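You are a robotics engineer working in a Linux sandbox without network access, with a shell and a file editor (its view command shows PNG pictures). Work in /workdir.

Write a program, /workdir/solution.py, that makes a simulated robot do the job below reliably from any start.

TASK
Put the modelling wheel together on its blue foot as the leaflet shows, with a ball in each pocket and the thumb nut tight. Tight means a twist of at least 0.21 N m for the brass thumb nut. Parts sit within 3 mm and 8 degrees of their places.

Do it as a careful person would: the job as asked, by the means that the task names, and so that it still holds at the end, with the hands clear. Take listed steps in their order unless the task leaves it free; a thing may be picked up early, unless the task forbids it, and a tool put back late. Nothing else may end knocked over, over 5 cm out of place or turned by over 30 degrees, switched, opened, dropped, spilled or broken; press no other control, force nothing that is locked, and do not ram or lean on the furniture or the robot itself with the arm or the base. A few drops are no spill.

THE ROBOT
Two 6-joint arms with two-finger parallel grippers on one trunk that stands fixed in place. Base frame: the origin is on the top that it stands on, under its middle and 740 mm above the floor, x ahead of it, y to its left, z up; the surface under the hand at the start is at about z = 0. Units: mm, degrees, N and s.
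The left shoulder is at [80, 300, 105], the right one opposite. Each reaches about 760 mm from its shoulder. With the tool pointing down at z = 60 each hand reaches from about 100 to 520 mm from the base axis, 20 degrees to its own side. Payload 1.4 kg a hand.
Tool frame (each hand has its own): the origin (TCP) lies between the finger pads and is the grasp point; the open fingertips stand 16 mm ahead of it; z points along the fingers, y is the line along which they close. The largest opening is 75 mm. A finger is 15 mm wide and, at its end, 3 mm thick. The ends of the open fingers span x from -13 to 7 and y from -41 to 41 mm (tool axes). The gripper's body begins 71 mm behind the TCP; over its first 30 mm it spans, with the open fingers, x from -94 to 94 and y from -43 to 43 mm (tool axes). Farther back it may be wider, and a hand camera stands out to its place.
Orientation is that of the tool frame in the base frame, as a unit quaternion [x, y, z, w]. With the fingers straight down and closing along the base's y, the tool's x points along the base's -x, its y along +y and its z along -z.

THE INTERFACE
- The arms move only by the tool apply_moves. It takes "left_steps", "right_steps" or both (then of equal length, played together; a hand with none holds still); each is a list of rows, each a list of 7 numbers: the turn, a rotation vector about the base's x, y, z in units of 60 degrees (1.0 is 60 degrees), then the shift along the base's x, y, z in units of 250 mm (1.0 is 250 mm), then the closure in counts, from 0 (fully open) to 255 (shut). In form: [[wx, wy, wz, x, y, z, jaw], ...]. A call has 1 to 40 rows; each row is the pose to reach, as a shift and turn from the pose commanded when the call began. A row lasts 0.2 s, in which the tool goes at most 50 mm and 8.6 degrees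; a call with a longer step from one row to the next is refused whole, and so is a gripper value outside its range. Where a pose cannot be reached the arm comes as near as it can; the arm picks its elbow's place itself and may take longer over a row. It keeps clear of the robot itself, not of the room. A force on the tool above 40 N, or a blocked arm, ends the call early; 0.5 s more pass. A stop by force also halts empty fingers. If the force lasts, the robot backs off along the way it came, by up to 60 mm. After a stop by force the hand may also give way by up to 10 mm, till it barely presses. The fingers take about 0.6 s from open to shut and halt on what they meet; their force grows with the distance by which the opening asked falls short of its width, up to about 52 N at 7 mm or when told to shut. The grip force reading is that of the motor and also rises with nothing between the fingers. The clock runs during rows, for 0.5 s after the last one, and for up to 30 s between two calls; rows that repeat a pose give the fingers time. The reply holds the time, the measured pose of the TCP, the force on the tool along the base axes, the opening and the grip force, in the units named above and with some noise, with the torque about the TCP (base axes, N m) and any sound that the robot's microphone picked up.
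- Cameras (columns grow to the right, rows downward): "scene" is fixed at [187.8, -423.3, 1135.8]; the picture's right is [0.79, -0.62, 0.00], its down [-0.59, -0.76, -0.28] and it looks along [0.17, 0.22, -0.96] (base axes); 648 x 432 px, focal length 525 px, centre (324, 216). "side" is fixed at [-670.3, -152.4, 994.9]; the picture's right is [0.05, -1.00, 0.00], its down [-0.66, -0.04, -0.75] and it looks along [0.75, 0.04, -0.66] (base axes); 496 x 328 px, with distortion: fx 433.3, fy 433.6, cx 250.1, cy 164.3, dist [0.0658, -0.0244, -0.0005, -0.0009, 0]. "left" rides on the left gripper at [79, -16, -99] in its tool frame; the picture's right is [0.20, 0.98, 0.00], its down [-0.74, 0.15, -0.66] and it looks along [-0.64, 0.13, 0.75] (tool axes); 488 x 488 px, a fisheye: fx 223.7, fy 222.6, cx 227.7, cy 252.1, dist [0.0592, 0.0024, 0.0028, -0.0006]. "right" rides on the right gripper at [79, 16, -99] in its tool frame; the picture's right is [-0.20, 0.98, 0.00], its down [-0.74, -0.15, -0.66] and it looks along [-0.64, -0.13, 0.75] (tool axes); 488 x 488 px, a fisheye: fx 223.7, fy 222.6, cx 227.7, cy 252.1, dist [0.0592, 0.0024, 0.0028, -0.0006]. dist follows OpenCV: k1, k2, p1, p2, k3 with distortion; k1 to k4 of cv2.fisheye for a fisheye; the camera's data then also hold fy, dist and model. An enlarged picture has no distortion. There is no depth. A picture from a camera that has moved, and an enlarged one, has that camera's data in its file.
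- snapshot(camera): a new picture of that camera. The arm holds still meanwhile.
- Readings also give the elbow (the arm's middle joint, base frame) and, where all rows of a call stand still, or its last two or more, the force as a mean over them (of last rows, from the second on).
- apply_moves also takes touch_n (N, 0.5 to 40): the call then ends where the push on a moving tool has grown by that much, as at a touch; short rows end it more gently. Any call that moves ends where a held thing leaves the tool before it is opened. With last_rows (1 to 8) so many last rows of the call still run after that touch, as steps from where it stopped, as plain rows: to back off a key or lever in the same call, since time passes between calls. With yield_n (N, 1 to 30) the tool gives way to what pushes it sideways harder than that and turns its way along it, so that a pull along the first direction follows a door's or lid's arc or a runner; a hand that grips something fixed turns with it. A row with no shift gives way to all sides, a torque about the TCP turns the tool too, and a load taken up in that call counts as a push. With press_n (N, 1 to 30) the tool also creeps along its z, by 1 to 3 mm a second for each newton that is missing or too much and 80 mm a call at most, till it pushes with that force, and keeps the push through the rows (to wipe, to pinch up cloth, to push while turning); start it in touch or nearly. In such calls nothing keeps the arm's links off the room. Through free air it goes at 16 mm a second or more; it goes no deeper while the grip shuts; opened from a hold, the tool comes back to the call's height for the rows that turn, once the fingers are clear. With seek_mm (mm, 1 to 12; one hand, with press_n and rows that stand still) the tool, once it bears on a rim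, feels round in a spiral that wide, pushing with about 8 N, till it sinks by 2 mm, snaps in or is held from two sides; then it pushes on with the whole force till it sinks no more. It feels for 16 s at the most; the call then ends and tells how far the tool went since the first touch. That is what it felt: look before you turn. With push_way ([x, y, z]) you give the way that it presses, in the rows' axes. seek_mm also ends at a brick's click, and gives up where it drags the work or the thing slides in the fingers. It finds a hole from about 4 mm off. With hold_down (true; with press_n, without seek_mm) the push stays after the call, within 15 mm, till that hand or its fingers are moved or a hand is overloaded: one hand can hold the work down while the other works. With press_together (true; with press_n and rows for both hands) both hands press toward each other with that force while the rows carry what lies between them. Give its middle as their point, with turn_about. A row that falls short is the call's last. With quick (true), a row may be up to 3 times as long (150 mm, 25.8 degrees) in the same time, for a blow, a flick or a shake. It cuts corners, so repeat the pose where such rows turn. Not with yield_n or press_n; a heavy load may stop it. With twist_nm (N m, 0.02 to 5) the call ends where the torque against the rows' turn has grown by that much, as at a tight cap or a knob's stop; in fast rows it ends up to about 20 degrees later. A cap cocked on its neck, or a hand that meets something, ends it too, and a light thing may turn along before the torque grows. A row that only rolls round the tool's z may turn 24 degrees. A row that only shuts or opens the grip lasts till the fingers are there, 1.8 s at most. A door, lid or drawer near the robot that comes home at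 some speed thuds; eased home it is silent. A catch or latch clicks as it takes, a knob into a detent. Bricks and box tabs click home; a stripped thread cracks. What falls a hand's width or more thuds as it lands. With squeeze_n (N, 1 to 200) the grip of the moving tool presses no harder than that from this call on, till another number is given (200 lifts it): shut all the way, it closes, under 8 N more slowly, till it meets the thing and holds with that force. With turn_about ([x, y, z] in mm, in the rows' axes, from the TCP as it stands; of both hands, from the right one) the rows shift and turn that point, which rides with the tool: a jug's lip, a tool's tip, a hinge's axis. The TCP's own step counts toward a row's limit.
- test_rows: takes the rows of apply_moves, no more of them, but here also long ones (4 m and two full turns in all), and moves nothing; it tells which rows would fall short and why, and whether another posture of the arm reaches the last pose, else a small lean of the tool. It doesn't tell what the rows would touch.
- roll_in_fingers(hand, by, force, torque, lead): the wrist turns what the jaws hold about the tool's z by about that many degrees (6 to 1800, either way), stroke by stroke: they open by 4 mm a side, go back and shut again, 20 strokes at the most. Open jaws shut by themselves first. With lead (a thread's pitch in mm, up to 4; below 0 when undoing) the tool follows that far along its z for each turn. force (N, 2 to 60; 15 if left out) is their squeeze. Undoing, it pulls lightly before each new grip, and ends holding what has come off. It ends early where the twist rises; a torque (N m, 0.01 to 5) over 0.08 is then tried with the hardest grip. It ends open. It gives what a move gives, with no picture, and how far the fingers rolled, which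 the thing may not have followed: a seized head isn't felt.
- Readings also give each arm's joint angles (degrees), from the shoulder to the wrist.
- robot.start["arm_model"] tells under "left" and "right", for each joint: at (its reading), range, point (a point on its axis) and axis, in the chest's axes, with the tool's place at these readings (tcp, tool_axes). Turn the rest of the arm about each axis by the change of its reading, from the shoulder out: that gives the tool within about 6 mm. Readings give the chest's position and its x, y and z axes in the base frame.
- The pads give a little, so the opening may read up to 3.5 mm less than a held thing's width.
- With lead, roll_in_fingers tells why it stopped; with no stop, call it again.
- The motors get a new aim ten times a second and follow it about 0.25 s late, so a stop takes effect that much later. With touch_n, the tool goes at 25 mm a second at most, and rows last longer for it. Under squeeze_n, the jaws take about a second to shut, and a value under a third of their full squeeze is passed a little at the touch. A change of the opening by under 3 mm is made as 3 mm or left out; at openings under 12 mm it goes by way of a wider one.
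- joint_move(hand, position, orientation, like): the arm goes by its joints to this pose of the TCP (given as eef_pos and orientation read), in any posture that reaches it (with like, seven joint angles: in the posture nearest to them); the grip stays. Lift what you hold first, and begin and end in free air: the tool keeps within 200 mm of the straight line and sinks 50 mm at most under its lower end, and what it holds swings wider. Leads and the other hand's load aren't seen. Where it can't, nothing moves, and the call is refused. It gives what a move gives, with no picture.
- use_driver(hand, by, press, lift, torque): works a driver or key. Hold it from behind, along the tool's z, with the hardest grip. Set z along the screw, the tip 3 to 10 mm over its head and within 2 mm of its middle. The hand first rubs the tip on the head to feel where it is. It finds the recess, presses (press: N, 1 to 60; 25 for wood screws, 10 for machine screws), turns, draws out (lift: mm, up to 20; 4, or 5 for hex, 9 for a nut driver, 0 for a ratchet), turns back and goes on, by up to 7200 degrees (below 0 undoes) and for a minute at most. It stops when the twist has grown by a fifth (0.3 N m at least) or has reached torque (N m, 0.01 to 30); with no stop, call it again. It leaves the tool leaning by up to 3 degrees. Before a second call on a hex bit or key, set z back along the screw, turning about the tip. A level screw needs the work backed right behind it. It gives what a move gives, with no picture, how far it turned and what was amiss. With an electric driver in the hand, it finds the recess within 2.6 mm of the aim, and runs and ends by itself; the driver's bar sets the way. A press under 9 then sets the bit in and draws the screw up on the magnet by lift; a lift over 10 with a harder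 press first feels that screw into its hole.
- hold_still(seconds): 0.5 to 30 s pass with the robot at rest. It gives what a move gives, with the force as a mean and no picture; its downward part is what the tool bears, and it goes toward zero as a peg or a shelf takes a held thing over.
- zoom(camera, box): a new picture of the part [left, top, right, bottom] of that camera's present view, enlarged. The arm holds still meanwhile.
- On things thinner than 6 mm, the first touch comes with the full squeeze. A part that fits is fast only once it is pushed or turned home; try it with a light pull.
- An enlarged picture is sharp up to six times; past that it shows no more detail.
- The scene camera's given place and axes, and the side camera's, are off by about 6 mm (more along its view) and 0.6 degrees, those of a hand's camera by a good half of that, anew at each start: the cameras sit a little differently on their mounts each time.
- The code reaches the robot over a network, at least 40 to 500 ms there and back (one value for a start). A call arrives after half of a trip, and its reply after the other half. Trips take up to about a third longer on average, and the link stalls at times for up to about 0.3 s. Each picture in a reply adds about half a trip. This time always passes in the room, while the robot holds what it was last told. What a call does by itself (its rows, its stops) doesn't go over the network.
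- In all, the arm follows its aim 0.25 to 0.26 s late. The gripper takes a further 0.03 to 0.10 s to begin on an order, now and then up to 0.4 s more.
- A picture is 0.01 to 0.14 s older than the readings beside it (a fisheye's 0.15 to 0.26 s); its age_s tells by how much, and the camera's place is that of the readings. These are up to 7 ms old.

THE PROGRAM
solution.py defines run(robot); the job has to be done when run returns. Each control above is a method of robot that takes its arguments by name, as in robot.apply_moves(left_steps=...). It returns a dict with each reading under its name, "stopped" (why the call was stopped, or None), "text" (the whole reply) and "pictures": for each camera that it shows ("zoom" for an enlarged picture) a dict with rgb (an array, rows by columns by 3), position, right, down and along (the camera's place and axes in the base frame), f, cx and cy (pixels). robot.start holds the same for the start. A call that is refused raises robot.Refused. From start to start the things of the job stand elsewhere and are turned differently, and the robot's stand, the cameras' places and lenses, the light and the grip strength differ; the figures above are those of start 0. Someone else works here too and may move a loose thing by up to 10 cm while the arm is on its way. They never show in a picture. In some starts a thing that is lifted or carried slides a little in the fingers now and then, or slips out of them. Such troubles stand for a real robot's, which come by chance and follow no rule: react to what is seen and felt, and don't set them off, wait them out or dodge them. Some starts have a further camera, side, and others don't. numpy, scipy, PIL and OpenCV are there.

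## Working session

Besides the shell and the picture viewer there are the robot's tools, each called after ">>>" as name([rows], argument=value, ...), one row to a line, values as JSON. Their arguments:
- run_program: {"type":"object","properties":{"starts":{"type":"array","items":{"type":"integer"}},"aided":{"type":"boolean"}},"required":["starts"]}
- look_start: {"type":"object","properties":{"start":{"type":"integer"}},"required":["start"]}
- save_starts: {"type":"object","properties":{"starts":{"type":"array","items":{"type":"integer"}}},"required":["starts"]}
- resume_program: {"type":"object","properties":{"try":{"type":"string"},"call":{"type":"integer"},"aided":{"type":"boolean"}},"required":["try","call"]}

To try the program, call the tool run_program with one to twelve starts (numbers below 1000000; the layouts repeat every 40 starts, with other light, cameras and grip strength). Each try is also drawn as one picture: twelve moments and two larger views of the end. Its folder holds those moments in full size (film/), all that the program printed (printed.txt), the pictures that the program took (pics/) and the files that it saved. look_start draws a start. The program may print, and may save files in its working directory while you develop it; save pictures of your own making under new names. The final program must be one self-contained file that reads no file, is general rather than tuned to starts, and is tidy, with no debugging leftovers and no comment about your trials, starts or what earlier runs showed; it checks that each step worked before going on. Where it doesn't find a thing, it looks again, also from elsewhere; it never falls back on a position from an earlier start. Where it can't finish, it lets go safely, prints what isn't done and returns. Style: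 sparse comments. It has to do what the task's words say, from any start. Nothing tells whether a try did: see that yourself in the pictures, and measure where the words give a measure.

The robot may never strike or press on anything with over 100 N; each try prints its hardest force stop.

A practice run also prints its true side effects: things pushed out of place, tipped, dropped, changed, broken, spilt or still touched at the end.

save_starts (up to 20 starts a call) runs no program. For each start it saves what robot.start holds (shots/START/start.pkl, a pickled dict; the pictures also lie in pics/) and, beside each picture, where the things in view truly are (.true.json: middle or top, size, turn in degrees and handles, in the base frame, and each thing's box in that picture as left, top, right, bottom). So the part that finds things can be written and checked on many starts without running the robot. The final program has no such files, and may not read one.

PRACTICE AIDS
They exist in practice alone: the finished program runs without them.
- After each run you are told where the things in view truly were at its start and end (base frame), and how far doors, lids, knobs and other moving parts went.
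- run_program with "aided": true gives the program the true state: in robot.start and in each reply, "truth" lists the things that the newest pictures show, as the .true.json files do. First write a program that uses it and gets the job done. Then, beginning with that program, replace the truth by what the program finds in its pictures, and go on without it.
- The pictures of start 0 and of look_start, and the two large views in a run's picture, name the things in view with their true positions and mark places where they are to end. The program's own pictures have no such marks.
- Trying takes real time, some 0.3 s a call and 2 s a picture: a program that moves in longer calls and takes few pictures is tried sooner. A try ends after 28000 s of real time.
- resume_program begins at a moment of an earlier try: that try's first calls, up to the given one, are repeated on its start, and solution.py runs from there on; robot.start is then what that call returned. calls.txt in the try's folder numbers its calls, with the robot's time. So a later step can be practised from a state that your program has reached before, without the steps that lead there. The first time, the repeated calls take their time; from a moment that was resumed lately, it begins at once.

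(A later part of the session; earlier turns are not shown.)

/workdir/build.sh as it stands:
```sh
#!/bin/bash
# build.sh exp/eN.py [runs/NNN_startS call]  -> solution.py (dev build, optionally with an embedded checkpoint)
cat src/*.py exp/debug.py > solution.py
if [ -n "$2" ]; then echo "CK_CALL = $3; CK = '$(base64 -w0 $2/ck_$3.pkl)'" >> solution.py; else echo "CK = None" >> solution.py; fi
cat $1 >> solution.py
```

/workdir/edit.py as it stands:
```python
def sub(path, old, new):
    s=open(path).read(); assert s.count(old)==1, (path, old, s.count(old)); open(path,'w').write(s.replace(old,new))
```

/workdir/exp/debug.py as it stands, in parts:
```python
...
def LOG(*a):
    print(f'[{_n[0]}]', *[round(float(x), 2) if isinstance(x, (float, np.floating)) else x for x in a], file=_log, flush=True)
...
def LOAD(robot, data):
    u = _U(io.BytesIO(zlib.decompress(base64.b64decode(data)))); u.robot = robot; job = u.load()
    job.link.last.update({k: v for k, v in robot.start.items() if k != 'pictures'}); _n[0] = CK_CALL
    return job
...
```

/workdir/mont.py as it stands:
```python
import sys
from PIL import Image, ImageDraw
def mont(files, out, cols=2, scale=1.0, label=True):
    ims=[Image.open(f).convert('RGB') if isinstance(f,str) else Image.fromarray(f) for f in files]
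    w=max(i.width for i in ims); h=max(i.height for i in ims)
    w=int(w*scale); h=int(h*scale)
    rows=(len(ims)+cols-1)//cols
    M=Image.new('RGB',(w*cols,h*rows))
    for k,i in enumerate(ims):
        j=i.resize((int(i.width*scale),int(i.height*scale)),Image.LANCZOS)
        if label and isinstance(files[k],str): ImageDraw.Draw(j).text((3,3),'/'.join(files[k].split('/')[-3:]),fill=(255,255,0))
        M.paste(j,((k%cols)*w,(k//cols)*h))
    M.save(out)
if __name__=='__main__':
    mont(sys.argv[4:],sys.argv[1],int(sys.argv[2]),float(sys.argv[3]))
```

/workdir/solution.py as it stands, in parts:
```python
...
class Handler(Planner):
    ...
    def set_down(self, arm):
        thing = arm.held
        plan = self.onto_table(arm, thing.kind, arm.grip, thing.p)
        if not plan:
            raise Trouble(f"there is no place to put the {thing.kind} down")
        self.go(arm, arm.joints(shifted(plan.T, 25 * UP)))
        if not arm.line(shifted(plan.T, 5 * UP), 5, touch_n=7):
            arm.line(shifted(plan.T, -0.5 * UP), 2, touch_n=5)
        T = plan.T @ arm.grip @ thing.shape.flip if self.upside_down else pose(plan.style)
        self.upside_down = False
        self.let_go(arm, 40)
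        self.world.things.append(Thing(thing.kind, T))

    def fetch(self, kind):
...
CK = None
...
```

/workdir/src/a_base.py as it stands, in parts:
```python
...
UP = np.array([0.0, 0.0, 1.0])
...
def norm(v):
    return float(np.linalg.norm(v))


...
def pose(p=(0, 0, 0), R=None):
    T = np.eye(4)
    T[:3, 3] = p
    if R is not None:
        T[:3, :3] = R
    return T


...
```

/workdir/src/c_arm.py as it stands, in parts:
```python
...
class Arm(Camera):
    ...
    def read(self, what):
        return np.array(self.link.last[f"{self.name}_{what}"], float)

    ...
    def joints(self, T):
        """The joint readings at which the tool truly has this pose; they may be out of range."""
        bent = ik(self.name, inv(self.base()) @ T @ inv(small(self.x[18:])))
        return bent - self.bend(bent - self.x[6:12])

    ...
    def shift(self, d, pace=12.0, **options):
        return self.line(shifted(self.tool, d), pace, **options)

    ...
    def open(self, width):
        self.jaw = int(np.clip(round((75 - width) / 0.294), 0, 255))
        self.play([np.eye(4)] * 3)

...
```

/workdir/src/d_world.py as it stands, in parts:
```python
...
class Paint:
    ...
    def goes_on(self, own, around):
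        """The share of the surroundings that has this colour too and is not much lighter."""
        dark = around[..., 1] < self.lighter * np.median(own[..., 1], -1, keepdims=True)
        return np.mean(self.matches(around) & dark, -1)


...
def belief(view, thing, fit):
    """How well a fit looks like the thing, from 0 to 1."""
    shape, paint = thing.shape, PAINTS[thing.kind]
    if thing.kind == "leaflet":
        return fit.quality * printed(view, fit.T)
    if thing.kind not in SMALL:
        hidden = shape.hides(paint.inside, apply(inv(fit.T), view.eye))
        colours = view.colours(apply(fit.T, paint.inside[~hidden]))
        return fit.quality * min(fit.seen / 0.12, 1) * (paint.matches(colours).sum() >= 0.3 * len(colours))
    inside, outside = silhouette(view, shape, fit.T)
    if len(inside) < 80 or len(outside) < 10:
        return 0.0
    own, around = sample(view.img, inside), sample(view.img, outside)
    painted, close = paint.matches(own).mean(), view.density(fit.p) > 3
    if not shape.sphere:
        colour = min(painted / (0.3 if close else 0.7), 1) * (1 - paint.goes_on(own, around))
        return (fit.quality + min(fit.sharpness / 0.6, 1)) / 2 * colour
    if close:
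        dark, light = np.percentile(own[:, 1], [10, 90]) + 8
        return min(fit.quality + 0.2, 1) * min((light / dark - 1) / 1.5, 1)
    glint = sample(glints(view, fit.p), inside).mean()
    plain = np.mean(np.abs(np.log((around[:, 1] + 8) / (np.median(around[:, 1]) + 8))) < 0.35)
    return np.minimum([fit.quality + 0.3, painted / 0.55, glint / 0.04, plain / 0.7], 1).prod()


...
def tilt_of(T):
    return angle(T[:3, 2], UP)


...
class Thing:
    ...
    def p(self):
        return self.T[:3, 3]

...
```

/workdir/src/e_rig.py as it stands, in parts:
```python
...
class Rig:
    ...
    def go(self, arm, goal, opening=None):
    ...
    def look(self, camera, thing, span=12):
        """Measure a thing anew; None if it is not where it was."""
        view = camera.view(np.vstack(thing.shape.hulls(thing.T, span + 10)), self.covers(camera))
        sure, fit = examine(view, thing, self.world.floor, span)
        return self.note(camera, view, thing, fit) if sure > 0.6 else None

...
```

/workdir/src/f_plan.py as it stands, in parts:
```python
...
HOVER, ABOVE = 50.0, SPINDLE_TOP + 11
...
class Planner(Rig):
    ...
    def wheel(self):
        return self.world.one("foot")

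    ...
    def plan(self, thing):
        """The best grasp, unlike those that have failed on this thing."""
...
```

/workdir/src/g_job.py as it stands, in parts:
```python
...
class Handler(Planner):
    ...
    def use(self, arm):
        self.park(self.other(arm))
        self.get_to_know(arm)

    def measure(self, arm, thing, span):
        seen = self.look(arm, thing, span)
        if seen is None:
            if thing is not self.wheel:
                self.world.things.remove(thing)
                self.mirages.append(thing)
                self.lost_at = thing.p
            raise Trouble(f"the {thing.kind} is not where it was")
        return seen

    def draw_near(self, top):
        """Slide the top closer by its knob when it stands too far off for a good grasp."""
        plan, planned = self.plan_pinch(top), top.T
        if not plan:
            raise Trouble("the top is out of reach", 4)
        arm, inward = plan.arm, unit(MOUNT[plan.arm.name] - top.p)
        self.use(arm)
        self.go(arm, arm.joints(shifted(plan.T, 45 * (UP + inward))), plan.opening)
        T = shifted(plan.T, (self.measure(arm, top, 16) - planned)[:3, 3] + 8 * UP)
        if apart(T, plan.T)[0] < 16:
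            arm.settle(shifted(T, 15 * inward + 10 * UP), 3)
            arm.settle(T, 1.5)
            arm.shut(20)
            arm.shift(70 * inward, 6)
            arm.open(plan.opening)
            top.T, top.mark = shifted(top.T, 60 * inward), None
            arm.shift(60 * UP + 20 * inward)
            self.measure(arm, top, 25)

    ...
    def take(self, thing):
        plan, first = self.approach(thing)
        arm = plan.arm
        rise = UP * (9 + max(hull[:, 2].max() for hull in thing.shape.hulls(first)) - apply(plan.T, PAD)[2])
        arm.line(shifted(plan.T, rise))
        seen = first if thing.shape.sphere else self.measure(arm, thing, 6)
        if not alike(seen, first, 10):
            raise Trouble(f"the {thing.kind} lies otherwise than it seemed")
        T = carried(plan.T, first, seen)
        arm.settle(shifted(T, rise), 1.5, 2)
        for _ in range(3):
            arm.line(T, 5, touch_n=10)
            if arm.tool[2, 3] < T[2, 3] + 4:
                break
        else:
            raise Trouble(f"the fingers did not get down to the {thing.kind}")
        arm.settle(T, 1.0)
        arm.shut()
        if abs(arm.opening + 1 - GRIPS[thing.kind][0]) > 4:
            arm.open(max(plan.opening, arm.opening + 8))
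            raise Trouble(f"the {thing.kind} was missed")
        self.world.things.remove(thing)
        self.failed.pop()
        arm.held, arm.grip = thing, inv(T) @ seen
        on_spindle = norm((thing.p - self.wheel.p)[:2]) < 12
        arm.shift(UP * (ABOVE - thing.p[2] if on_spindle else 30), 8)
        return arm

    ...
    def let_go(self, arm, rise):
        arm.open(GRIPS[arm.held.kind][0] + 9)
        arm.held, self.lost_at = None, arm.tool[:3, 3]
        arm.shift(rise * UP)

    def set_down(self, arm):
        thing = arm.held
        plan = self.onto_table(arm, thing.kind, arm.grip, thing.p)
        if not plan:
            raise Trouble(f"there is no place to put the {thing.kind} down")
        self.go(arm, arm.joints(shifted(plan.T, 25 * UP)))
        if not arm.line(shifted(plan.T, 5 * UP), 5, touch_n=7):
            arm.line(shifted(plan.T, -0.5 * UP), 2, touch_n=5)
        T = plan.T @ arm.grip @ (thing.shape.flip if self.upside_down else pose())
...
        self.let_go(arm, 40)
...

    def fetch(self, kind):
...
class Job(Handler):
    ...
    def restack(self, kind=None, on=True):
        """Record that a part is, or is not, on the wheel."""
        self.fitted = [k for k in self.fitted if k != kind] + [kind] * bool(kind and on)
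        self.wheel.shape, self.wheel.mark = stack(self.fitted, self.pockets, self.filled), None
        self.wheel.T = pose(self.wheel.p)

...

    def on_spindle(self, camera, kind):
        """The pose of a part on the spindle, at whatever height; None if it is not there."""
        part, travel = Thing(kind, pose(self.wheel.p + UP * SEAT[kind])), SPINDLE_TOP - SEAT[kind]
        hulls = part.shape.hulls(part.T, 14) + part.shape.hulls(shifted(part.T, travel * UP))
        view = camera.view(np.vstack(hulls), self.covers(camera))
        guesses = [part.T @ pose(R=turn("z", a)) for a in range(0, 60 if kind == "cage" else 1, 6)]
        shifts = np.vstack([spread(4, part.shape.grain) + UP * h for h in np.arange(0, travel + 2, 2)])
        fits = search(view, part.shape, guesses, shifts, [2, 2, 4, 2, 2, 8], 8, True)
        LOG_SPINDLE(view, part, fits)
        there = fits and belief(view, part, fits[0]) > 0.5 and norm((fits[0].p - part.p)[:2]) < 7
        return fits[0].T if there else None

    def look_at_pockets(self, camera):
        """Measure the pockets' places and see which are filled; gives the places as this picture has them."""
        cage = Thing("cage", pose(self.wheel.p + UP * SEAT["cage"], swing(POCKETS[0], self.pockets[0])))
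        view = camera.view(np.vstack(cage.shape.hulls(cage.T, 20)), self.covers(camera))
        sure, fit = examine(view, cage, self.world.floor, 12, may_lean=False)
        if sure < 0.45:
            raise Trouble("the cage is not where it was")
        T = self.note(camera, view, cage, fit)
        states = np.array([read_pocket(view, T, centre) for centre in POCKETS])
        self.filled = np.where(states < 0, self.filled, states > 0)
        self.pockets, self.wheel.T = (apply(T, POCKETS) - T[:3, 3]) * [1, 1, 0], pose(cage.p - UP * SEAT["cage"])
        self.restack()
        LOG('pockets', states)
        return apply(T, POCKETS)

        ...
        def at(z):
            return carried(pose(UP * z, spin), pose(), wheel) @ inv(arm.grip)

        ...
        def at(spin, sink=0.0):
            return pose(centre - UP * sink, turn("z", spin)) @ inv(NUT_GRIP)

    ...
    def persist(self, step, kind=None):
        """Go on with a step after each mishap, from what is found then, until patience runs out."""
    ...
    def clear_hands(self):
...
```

```bash
cd /workdir && cat > ed1.py <<'E'
from edit import sub
g='src/g_job.py'
sub(g,'''        self.upside_down = False
        self.world.things.append(Thing(thing.kind, T if 75 < tilt_of(T) and not thing.shape.sphere else pose(plan.style)))
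        self.let_go(arm, 40)
''','''        on_edge, self.upside_down = tilt_of(T) > 75 and not thing.shape.sphere, False
        self.let_go(arm, 40)
        self.world.things.append(Thing(thing.kind, T if on_edge else pose(plan.style)))
''')
E
python ed1.py; python mont.py /tmp/m.png 4 0.7 runs/026_start16/v0227*.jpg runs/026_start16/v0243*weak.jpg runs/026_start3/v0267*weak.jpg runs/026_start3/v0417*weak.jpg; grep -h WEAK runs/026_*/log.txt runs/023_*/log.txt| awk '$5>0.55{print $3,$4,$5,$6}' | sort | tr '\n' ';'
```

```text
foot 0.0 0.82 0.23;foot 0.66 0.66 1.0;nut 0.58 0.89 1.0;nut 0.67 0.94 1.0;nut 0.7 0.94 1.0;plate 0.66 0.66 1.0;plate 0.69 0.69 1.0;top 0.68 0.68 1.0;
```

View /tmp/m.png

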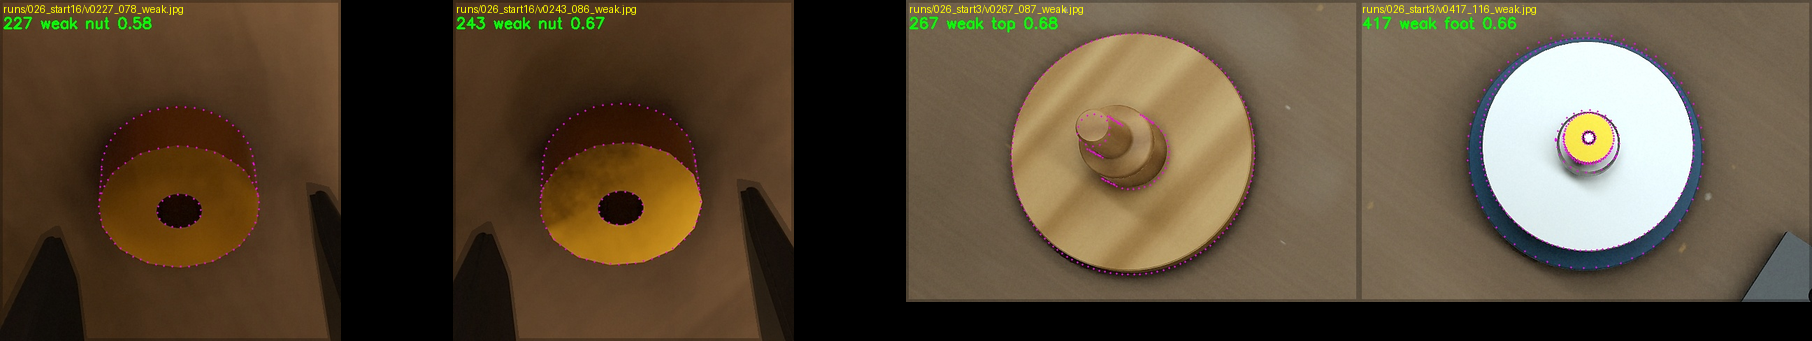

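```bash
cd /workdir && cat > ed1.py <<'E'
from edit import sub
d='src/d_world.py'
sub(d,'''        colour = min(painted / (0.3 if close else 0.7), 1) * (1 - paint.goes_on(own, around))
''','''        strict = 0.35 if close else 1.0
        colour = min(painted / (0.7 * strict), 1) * (1 - strict * paint.goes_on(own, around))
''')
E
python ed1.py; awk -F'[][]' '$2>=348 && $2<=358' runs/018_start3/log.txt | cut -c1-150; ls runs/018_start3/ck* runs/019_start3; ls exp; cat exp/e9.py
```

```text
[348]    . r 2 [ 1.8 -0.  -2.8] 255  p [ 396.9 -214.   107.4] F [ 0.8 -0.6  0.9] tz -0.02 w 29.8 g 51.2 t 580.8 
[349]    . r 3 [-0.1 -0.3 -6.4] 255 {'touch_n': 7} p [ 396.2 -214.1   99.7] F [ 0.4  0.8 -1.4] tz 0.0 w 29.8 g 50.9 t 582.1 
[349] lower 84.5 [-0.6  0.2 -1.3]
[350]    . r 2 [ 0.6 -0.2 -1.2] 255 {'touch_n': 7} p [ 397.  -214.4  100. ] F [-1.8 -0.5 -1.1] tz 0.03 w 29.8 g 51.1 t 583.2 
[351]    . r 2 [0. 0. 0.] 120  p [ 396.9 -214.4  100. ] F [-0.5 -0.1  1.1] tz 0.01 w 39.8 g 0.1 t 584.5 
[352]    . r 4 [ 0.1 -0.  25. ] 120  p [ 398.1 -213.9  125.7] F [-1.1  0.2 -0.2] tz 0.0 w 39.8 g 0.0 t 586.0 
[353]    . r 21 [-3.2 -2.5 -1.4] 120  p [ 394.8 -217.1  121.2] F [-0.2  0.5 -0.2] tz 0.0 w 39.8 g 0.0 t 591.0 
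[354]    . r 2 [0. 0. 0.] 112  p [ 394.9 -217.1  121.5] F [0.4 0.6 1. ] tz -0.04 w 42.8 g 0.0 t 592.1 
[355] spindle right nut q 0.89 b 0.95 seen 1.0 off [1.5 0.4 0.3] tilt 0.45
[356]    . r 6 [  1.3   1.2 -28.6] 112  p [ 394.3 -216.6   93.2] F [ 0.3 -0.1 -0.5] tz -0.01 w 42.8 g 0.1 t 594.3 
[357]    . r 2 [ 1.9  0.7 -0.3] 112  p [ 396.4 -215.    93.8] F [-0.8 -0.6 -0.5] tz 0.0 w 42.8 g 0.1 t 595.4 
[358]    . r 2 [-0.2 -0.9 -0.9] 112  p [ 396.5 -215.8   92.5] F [ 0.1  0.  -0.2] tz 0.0 w 42.8 g 0.0 t 596.5 
runs/018_start3/ck_16.pkl
runs/018_start3/ck_184.pkl
runs/018_start3/ck_212.pkl
runs/018_start3/ck_238.pkl
runs/018_start3/ck_60.pkl

runs/019_start3:
calls.txt
film
film.png
log.txt
pics
printed.txt
solution.py
views.pkl
an1.py
an2.py
an20.py
an21.py
an22.py
an23.py
an3.py
an4.py
an5.py
an6.py
an7.py
an8.py
an9.py
at1.py
b1.py
b2.py
ck.py
common.py
debug.py
e1.py
e10.py
e11.py
e2.py
e3.py
e4.py
e5.py
e6.py
e7.py
e8.py
e9.py
full.py
nb.py
p1.py
p2.py
p5.py
p6.py
p7.py
p8.py
p9.py
pk1.py
pk2.py
pk3.py
pk4.py
pk5.py
vis0.py
def run(robot):
    job=Job(robot); arm=job.arms[0]; A=read_pose(robot.start,'right')
    def rows(Ts): return [np.r_[np.degrees(rotvec(T[:3, :3] @ A[:3, :3].T)) / 60, (T[:3, 3] - A[:3, 3]) / 250, 0].tolist() for T in Ts]
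    Ts=[pose([x,0,z],tool_axes(80,10)) for x,z in ((250,150),(150,150),(80,150),(0,150),(250,150),(250,50),(0,50),(250,50))]
    r=robot.test_rows(right_steps=rows(Ts)); print(r)
    print({k:v for k,v in robot.start.items() if k not in('pictures','truth','text','arm_model') and not k.startswith(('left','right'))})
```

```bash
cd /workdir && cat > exp/e12.py <<'E'
def run(robot):
    job=LOAD(robot,CK); _n[0]=354
    job.failed=[]; job.upside_down=False; job.mirages=getattr(job,'mirages',[]); job.tight=False
    job.world.things=[t for t in job.world.things if t.kind!='nut']; job.restack('nut'); job.arms[0].jaw=112
    try:
        job.persist(job.add,'nut'); job.clear_hands(); print('done')
    except Exception:
        LOG(traceback.format_exc()); print(traceback.format_exc()[-400:])
    print('; '.join(_troubles)[:400], 'real', int(time.time() - _t0))
E
./build.sh exp/e12.py runs/018_start3 238
```

```text
(no output)
```

>>> resume_program(try="018_start3", call=354, aided=true)

```text
start 3: the program ran to its end; ended at 1872 s after 662 calls; force stops 0; side effects: none; picture: runs/027_start3/film.png
truly, at the start (base frame, mm): brass ball cage middle [339.0, 35.0, 24.0], turned -45.0 degrees; steel ball middle [273.0, 102.0, 24.0], turned -40.0 degrees; steel ball middle [185.0, 155.0, 10.0], turned -121.0 degrees; steel ball middle [571.0, -69.0, 10.0], turned 127.0 degrees; steel ball middle [95.0, 31.0, 10.0], turned 36.0 degrees; steel ball middle [398.0, -67.0, 10.0], turned 55.0 degrees; steel ball middle [169.0, -121.0, 10.0], turned -96.0 degrees; aluminium turning plate middle [484.0, -360.0, 12.0], turned 140.0 degrees; steel collar middle [466.0, -107.0, 5.0], turned 159.0 degrees; round plywood top middle [776.0, -403.0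, 48.0], turned -141.0 degrees; brass thumb nut middle [260.0, 185.0, 14.0], turned 41.0 degrees; iron wheel foot middle [396.0, -212.0, 44.0], turned -45.0 degrees; bearing board middle [279.0, 28.0, 13.0], turned -45.0 degrees; leaflet middle [627.0, 78.0, 133.0], turned -40.0 degrees
truly, at the end (base frame, mm): brass ball cage middle [396.0, -212.0, 32.0], turned -79.0 degrees; steel ball middle [367.0, -179.0, 32.0], turned -25.0 degrees; steel ball middle [352.0, -220.0, 32.0], turned 165.0 degrees; steel ball middle [410.0, -171.0, 32.0], turned 120.0 degrees; steel ball middle [381.0, -254.0, 32.0], turned -152.0 degrees; steel ball middle [439.0, -204.0, 32.0], turned 70.0 degrees; steel ball middle [425.0, -246.0, 32.0], turned -178.0 degrees; aluminium turning plate middle [396.0, -213.0, 54.0], turned 145.0 degrees; steel collar middle [396.0, -212.0, 71.0], turned 55.0 degrees; round plywood top middle [776.0, -403.0, 48.0], turned -141.0 degrees; brass thumb nut middle [397.0, -212.0, 81.0], turned 41.0 degrees; iron wheel foot middle [396.0, -212.0, 44.0], turned -45.0 degrees; bearing board middle [279.0, 28.0, 13.0], turned -45.0 degrees; leaflet middle [627.0, 78.0, 133.0], turned -40.0 degrees
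ion.py", line 1958, in <lambda>
    old = getattr(cls, name); setattr(cls, name, lambda *a, **k: f(old, *a, **k))
                                                                 ~^^^^^^^^^^^^^^
  File "solution.py", line 1967, in _
    if time.time() - _t0 > CAP[0]: raise TimeoutError('dev time cap')
                                   ^^^^^^^^^^^^^^^^^^^^^^^^^^^^^^^^^^
TimeoutError: dev time cap

442:the nut is not where it was; 535:the nut is not where it was; 634:the nut is not where it was; 722:the nut is not where it was; 830:the nut is not where it was; 922:the nut is not where it was; 1016:the nut is not where it was real 1406
```

```bash
cd /workdir && awk -F'[][]' '$2>=354 && $2<=452' runs/027_start3/log.txt | grep -v "   \. " | grep -v twist | cut -c1-150; python mont.py /tmp/m.png 4 0.7 runs/027_start3/v0442*.jpg runs/027_start3/v0535*.jpg
```

```text
[354] CHECKPOINT nut
[356] spindle right nut q 0.9 b 0.95 seen 1.0 off [1.5 0.3 0.7] tilt 0.49
[364] spindle right nut q 0.93 b 0.96 seen 1.0 off [ 2.   0.4 -0. ] tilt 0.52
[370] spindle right nut q 0.9 b 0.95 seen 1.0 off [1.7 0.2 0.1] tilt 0.63
[376] spindle right nut q 0.98 b 0.99 seen 1.0 off [ 2.1 -0.2  0.5] tilt 0.66
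[390] spindle right nut q 0.91 b 0.95 seen 1.0 off [ 2.3 -0.3 -0.1] tilt 0.53
[402] spindle right nut q 0.94 b 0.97 seen 1.0 off [ 2.  -1.3  0.3] tilt 0.75
[414] spindle right nut q 0.85 b 0.92 seen 1.0 off [ 2.3 -0.9  0.2] tilt 0.47
[428] spindle right nut q 0.86 b 0.93 seen 1.0 off [ 2.  -0.7  0.1] tilt 0.69
[439] PLAN nut [ 399.5 -200.1   75.3] right 8.04 (0.5, 52) 46.6 [ 13.7 -13.7  46.7 -81.1  -0.6  -0.8] cpu 17.96
[442] WEAK nut 0.45 0.44 1.0
[442] TROUBLE the nut is not where it was
[444] WEAK foot 0.53 0.53 1.0
[445] note scene foot q 0.83 seen 1.0 shift [-0.2  0.1 -1.5] tilt 0.33 mark [ 396.5 -199.7   -0. ] local [-0.3 -0.3 -0.1] 0.02
[446] note scene board q 1.0 seen 1.0 shift [-0.5 -0.1 -2.1] tilt 0.37 mark [277.7  40.6  -0. ] local [-0.1  0.  -0.3] 0.06
[447] note scene top q 0.92 seen 1.0 shift [ 0.3  0.1 -3.3] tilt 1.41 mark [ 777.8 -392.6   -0. ] local [ 0.2 -0.3 -0.2] 0.07
[448] spindle scene nut q 0.83 b 0.92 seen 1.0 off [ 0.2 -0.3 -1.1] tilt 0.34
[451] spindle right nut q 0.96 b 0.98 seen 1.0 off [ 2.2  0.1 -0.2] tilt 0.33
```

View /tmp/m.png

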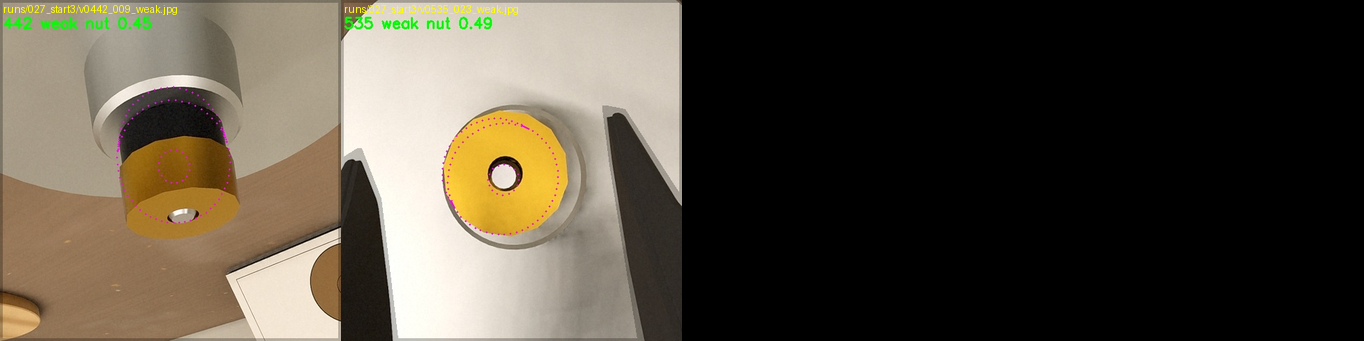

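```bash
cd /workdir && cat > ed1.py <<'E'
from edit import sub
import re
g='src/g_job.py'
s=open(g).read()
i=s.index('    def on_spindle(self, camera, kind):'); j=s.index('    def look_at_pockets')
block=s[i:j]; s=s[:i]+s[j:]
s=s.replace('    def measure(self, arm, thing, span):\n        seen = self.look(arm, thing, span)\n', block+'''    def threaded(self, thing):
        return thing is not self.wheel and norm((thing.p - self.wheel.p)[:2]) < 12

    def measure(self, arm, thing, span):
        seen = self.on_spindle(arm, thing.kind) if self.threaded(thing) else self.look(arm, thing, span)
''')
open(g,'w').write(s)
sub(g,'''        on_spindle = norm((thing.p - self.wheel.p)[:2]) < 12
        arm.shift(UP * (ABOVE - thing.p[2] if on_spindle else 30), 8)''','''        arm.shift(UP * (ABOVE - thing.p[2] if self.threaded(thing) else 30), 8)''')
sub(g,'''        self.use(arm)
        self.go(arm, arm.joints(at(spins[0], -24)), 42)''','''        self.upside_down = False
        self.use(arm)
        self.go(arm, arm.joints(at(spins[0], -24)), 42)''')
E
python ed1.py; sed -i 's/job.arms\[0\].jaw=112/job.arms[0].jaw=112; CAP[0]=800/' exp/e12.py; ./build.sh exp/e12.py runs/018_start3 238
```

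```text
(no output)
```

>>> resume_program(try="018_start3", call=354, aided=true)

```text
start 3: the program ran to its end; ended at 1056 s after 234 calls; force stops 0; side effects: none; picture: runs/028_start3/film.png
truly, at the start (base frame, mm): brass ball cage middle [339.0, 35.0, 24.0], turned -45.0 degrees; steel ball middle [273.0, 102.0, 24.0], turned -40.0 degrees; steel ball middle [185.0, 155.0, 10.0], turned -121.0 degrees; steel ball middle [571.0, -69.0, 10.0], turned 127.0 degrees; steel ball middle [95.0, 31.0, 10.0], turned 36.0 degrees; steel ball middle [398.0, -67.0, 10.0], turned 55.0 degrees; steel ball middle [169.0, -121.0, 10.0], turned -96.0 degrees; aluminium turning plate middle [484.0, -360.0, 12.0], turned 140.0 degrees; steel collar middle [466.0, -107.0, 5.0], turned 159.0 degrees; round plywood top middle [776.0, -403.0, 48.0], turned -141.0 degrees; brass thumb nut middle [260.0, 185.0, 14.0], turned 41.0 degrees; iron wheel foot middle [396.0, -212.0, 44.0], turned -45.0 degrees; bearing board middle [279.0, 28.0, 13.0], turned -45.0 degrees; leaflet middle [627.0, 78.0, 133.0], turned -40.0 degrees
truly, at the end (base frame, mm): aluminium turning plate middle [396.0, -212.0, 54.0], turned 139.0 degrees; steel collar middle [396.0, -212.0, 70.0], turned -171.0 degrees; round plywood top middle [776.0, -403.0, 48.0], turned -141.0 degrees; brass thumb nut middle [396.0, -212.0, 81.0], turned 144.0 degrees
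done
439:the nut does not screw down real 455
```

```bash
cd /workdir && ls && wc -l src/*.py && cat build.sh && cat exp/full.py
```

```text
__pycache__
build.sh
dev.py
ed1.py
edit.py
exp
mont.py
pics
plot.py
runs
shots
solution.py
src
start0
tmp
truth.py
  171 src/a_base.py
  312 src/b_vision.py
  281 src/c_arm.py
  271 src/d_world.py
  289 src/e_rig.py
  182 src/f_plan.py
  444 src/g_job.py
 1950 total
#!/bin/bash
# build.sh exp/eN.py [runs/NNN_startS call]  -> solution.py (dev build, optionally with an embedded checkpoint)
cat src/*.py exp/debug.py > solution.py
if [ -n "$2" ]; then echo "CK_CALL = $3; CK = '$(base64 -w0 $2/ck_$3.pkl)'" >> solution.py; else echo "CK = None" >> solution.py; fi
cat $1 >> solution.py
_run = run
def run(robot):
    try:
        if CK:
            job = LOAD(robot, CK)
            for kind in ORDER[ORDER.index(job.extra['kind']):]: job.persist(job.add, kind)
            job.clear_hands(); print('done')
        else: _run(robot)
    except Exception:
        LOG(traceback.format_exc()); print(traceback.format_exc()[-300:])
    print('; '.join(_troubles)[:400], 'real', int(time.time() - _t0), 'cpu', int(time.process_time()))
```

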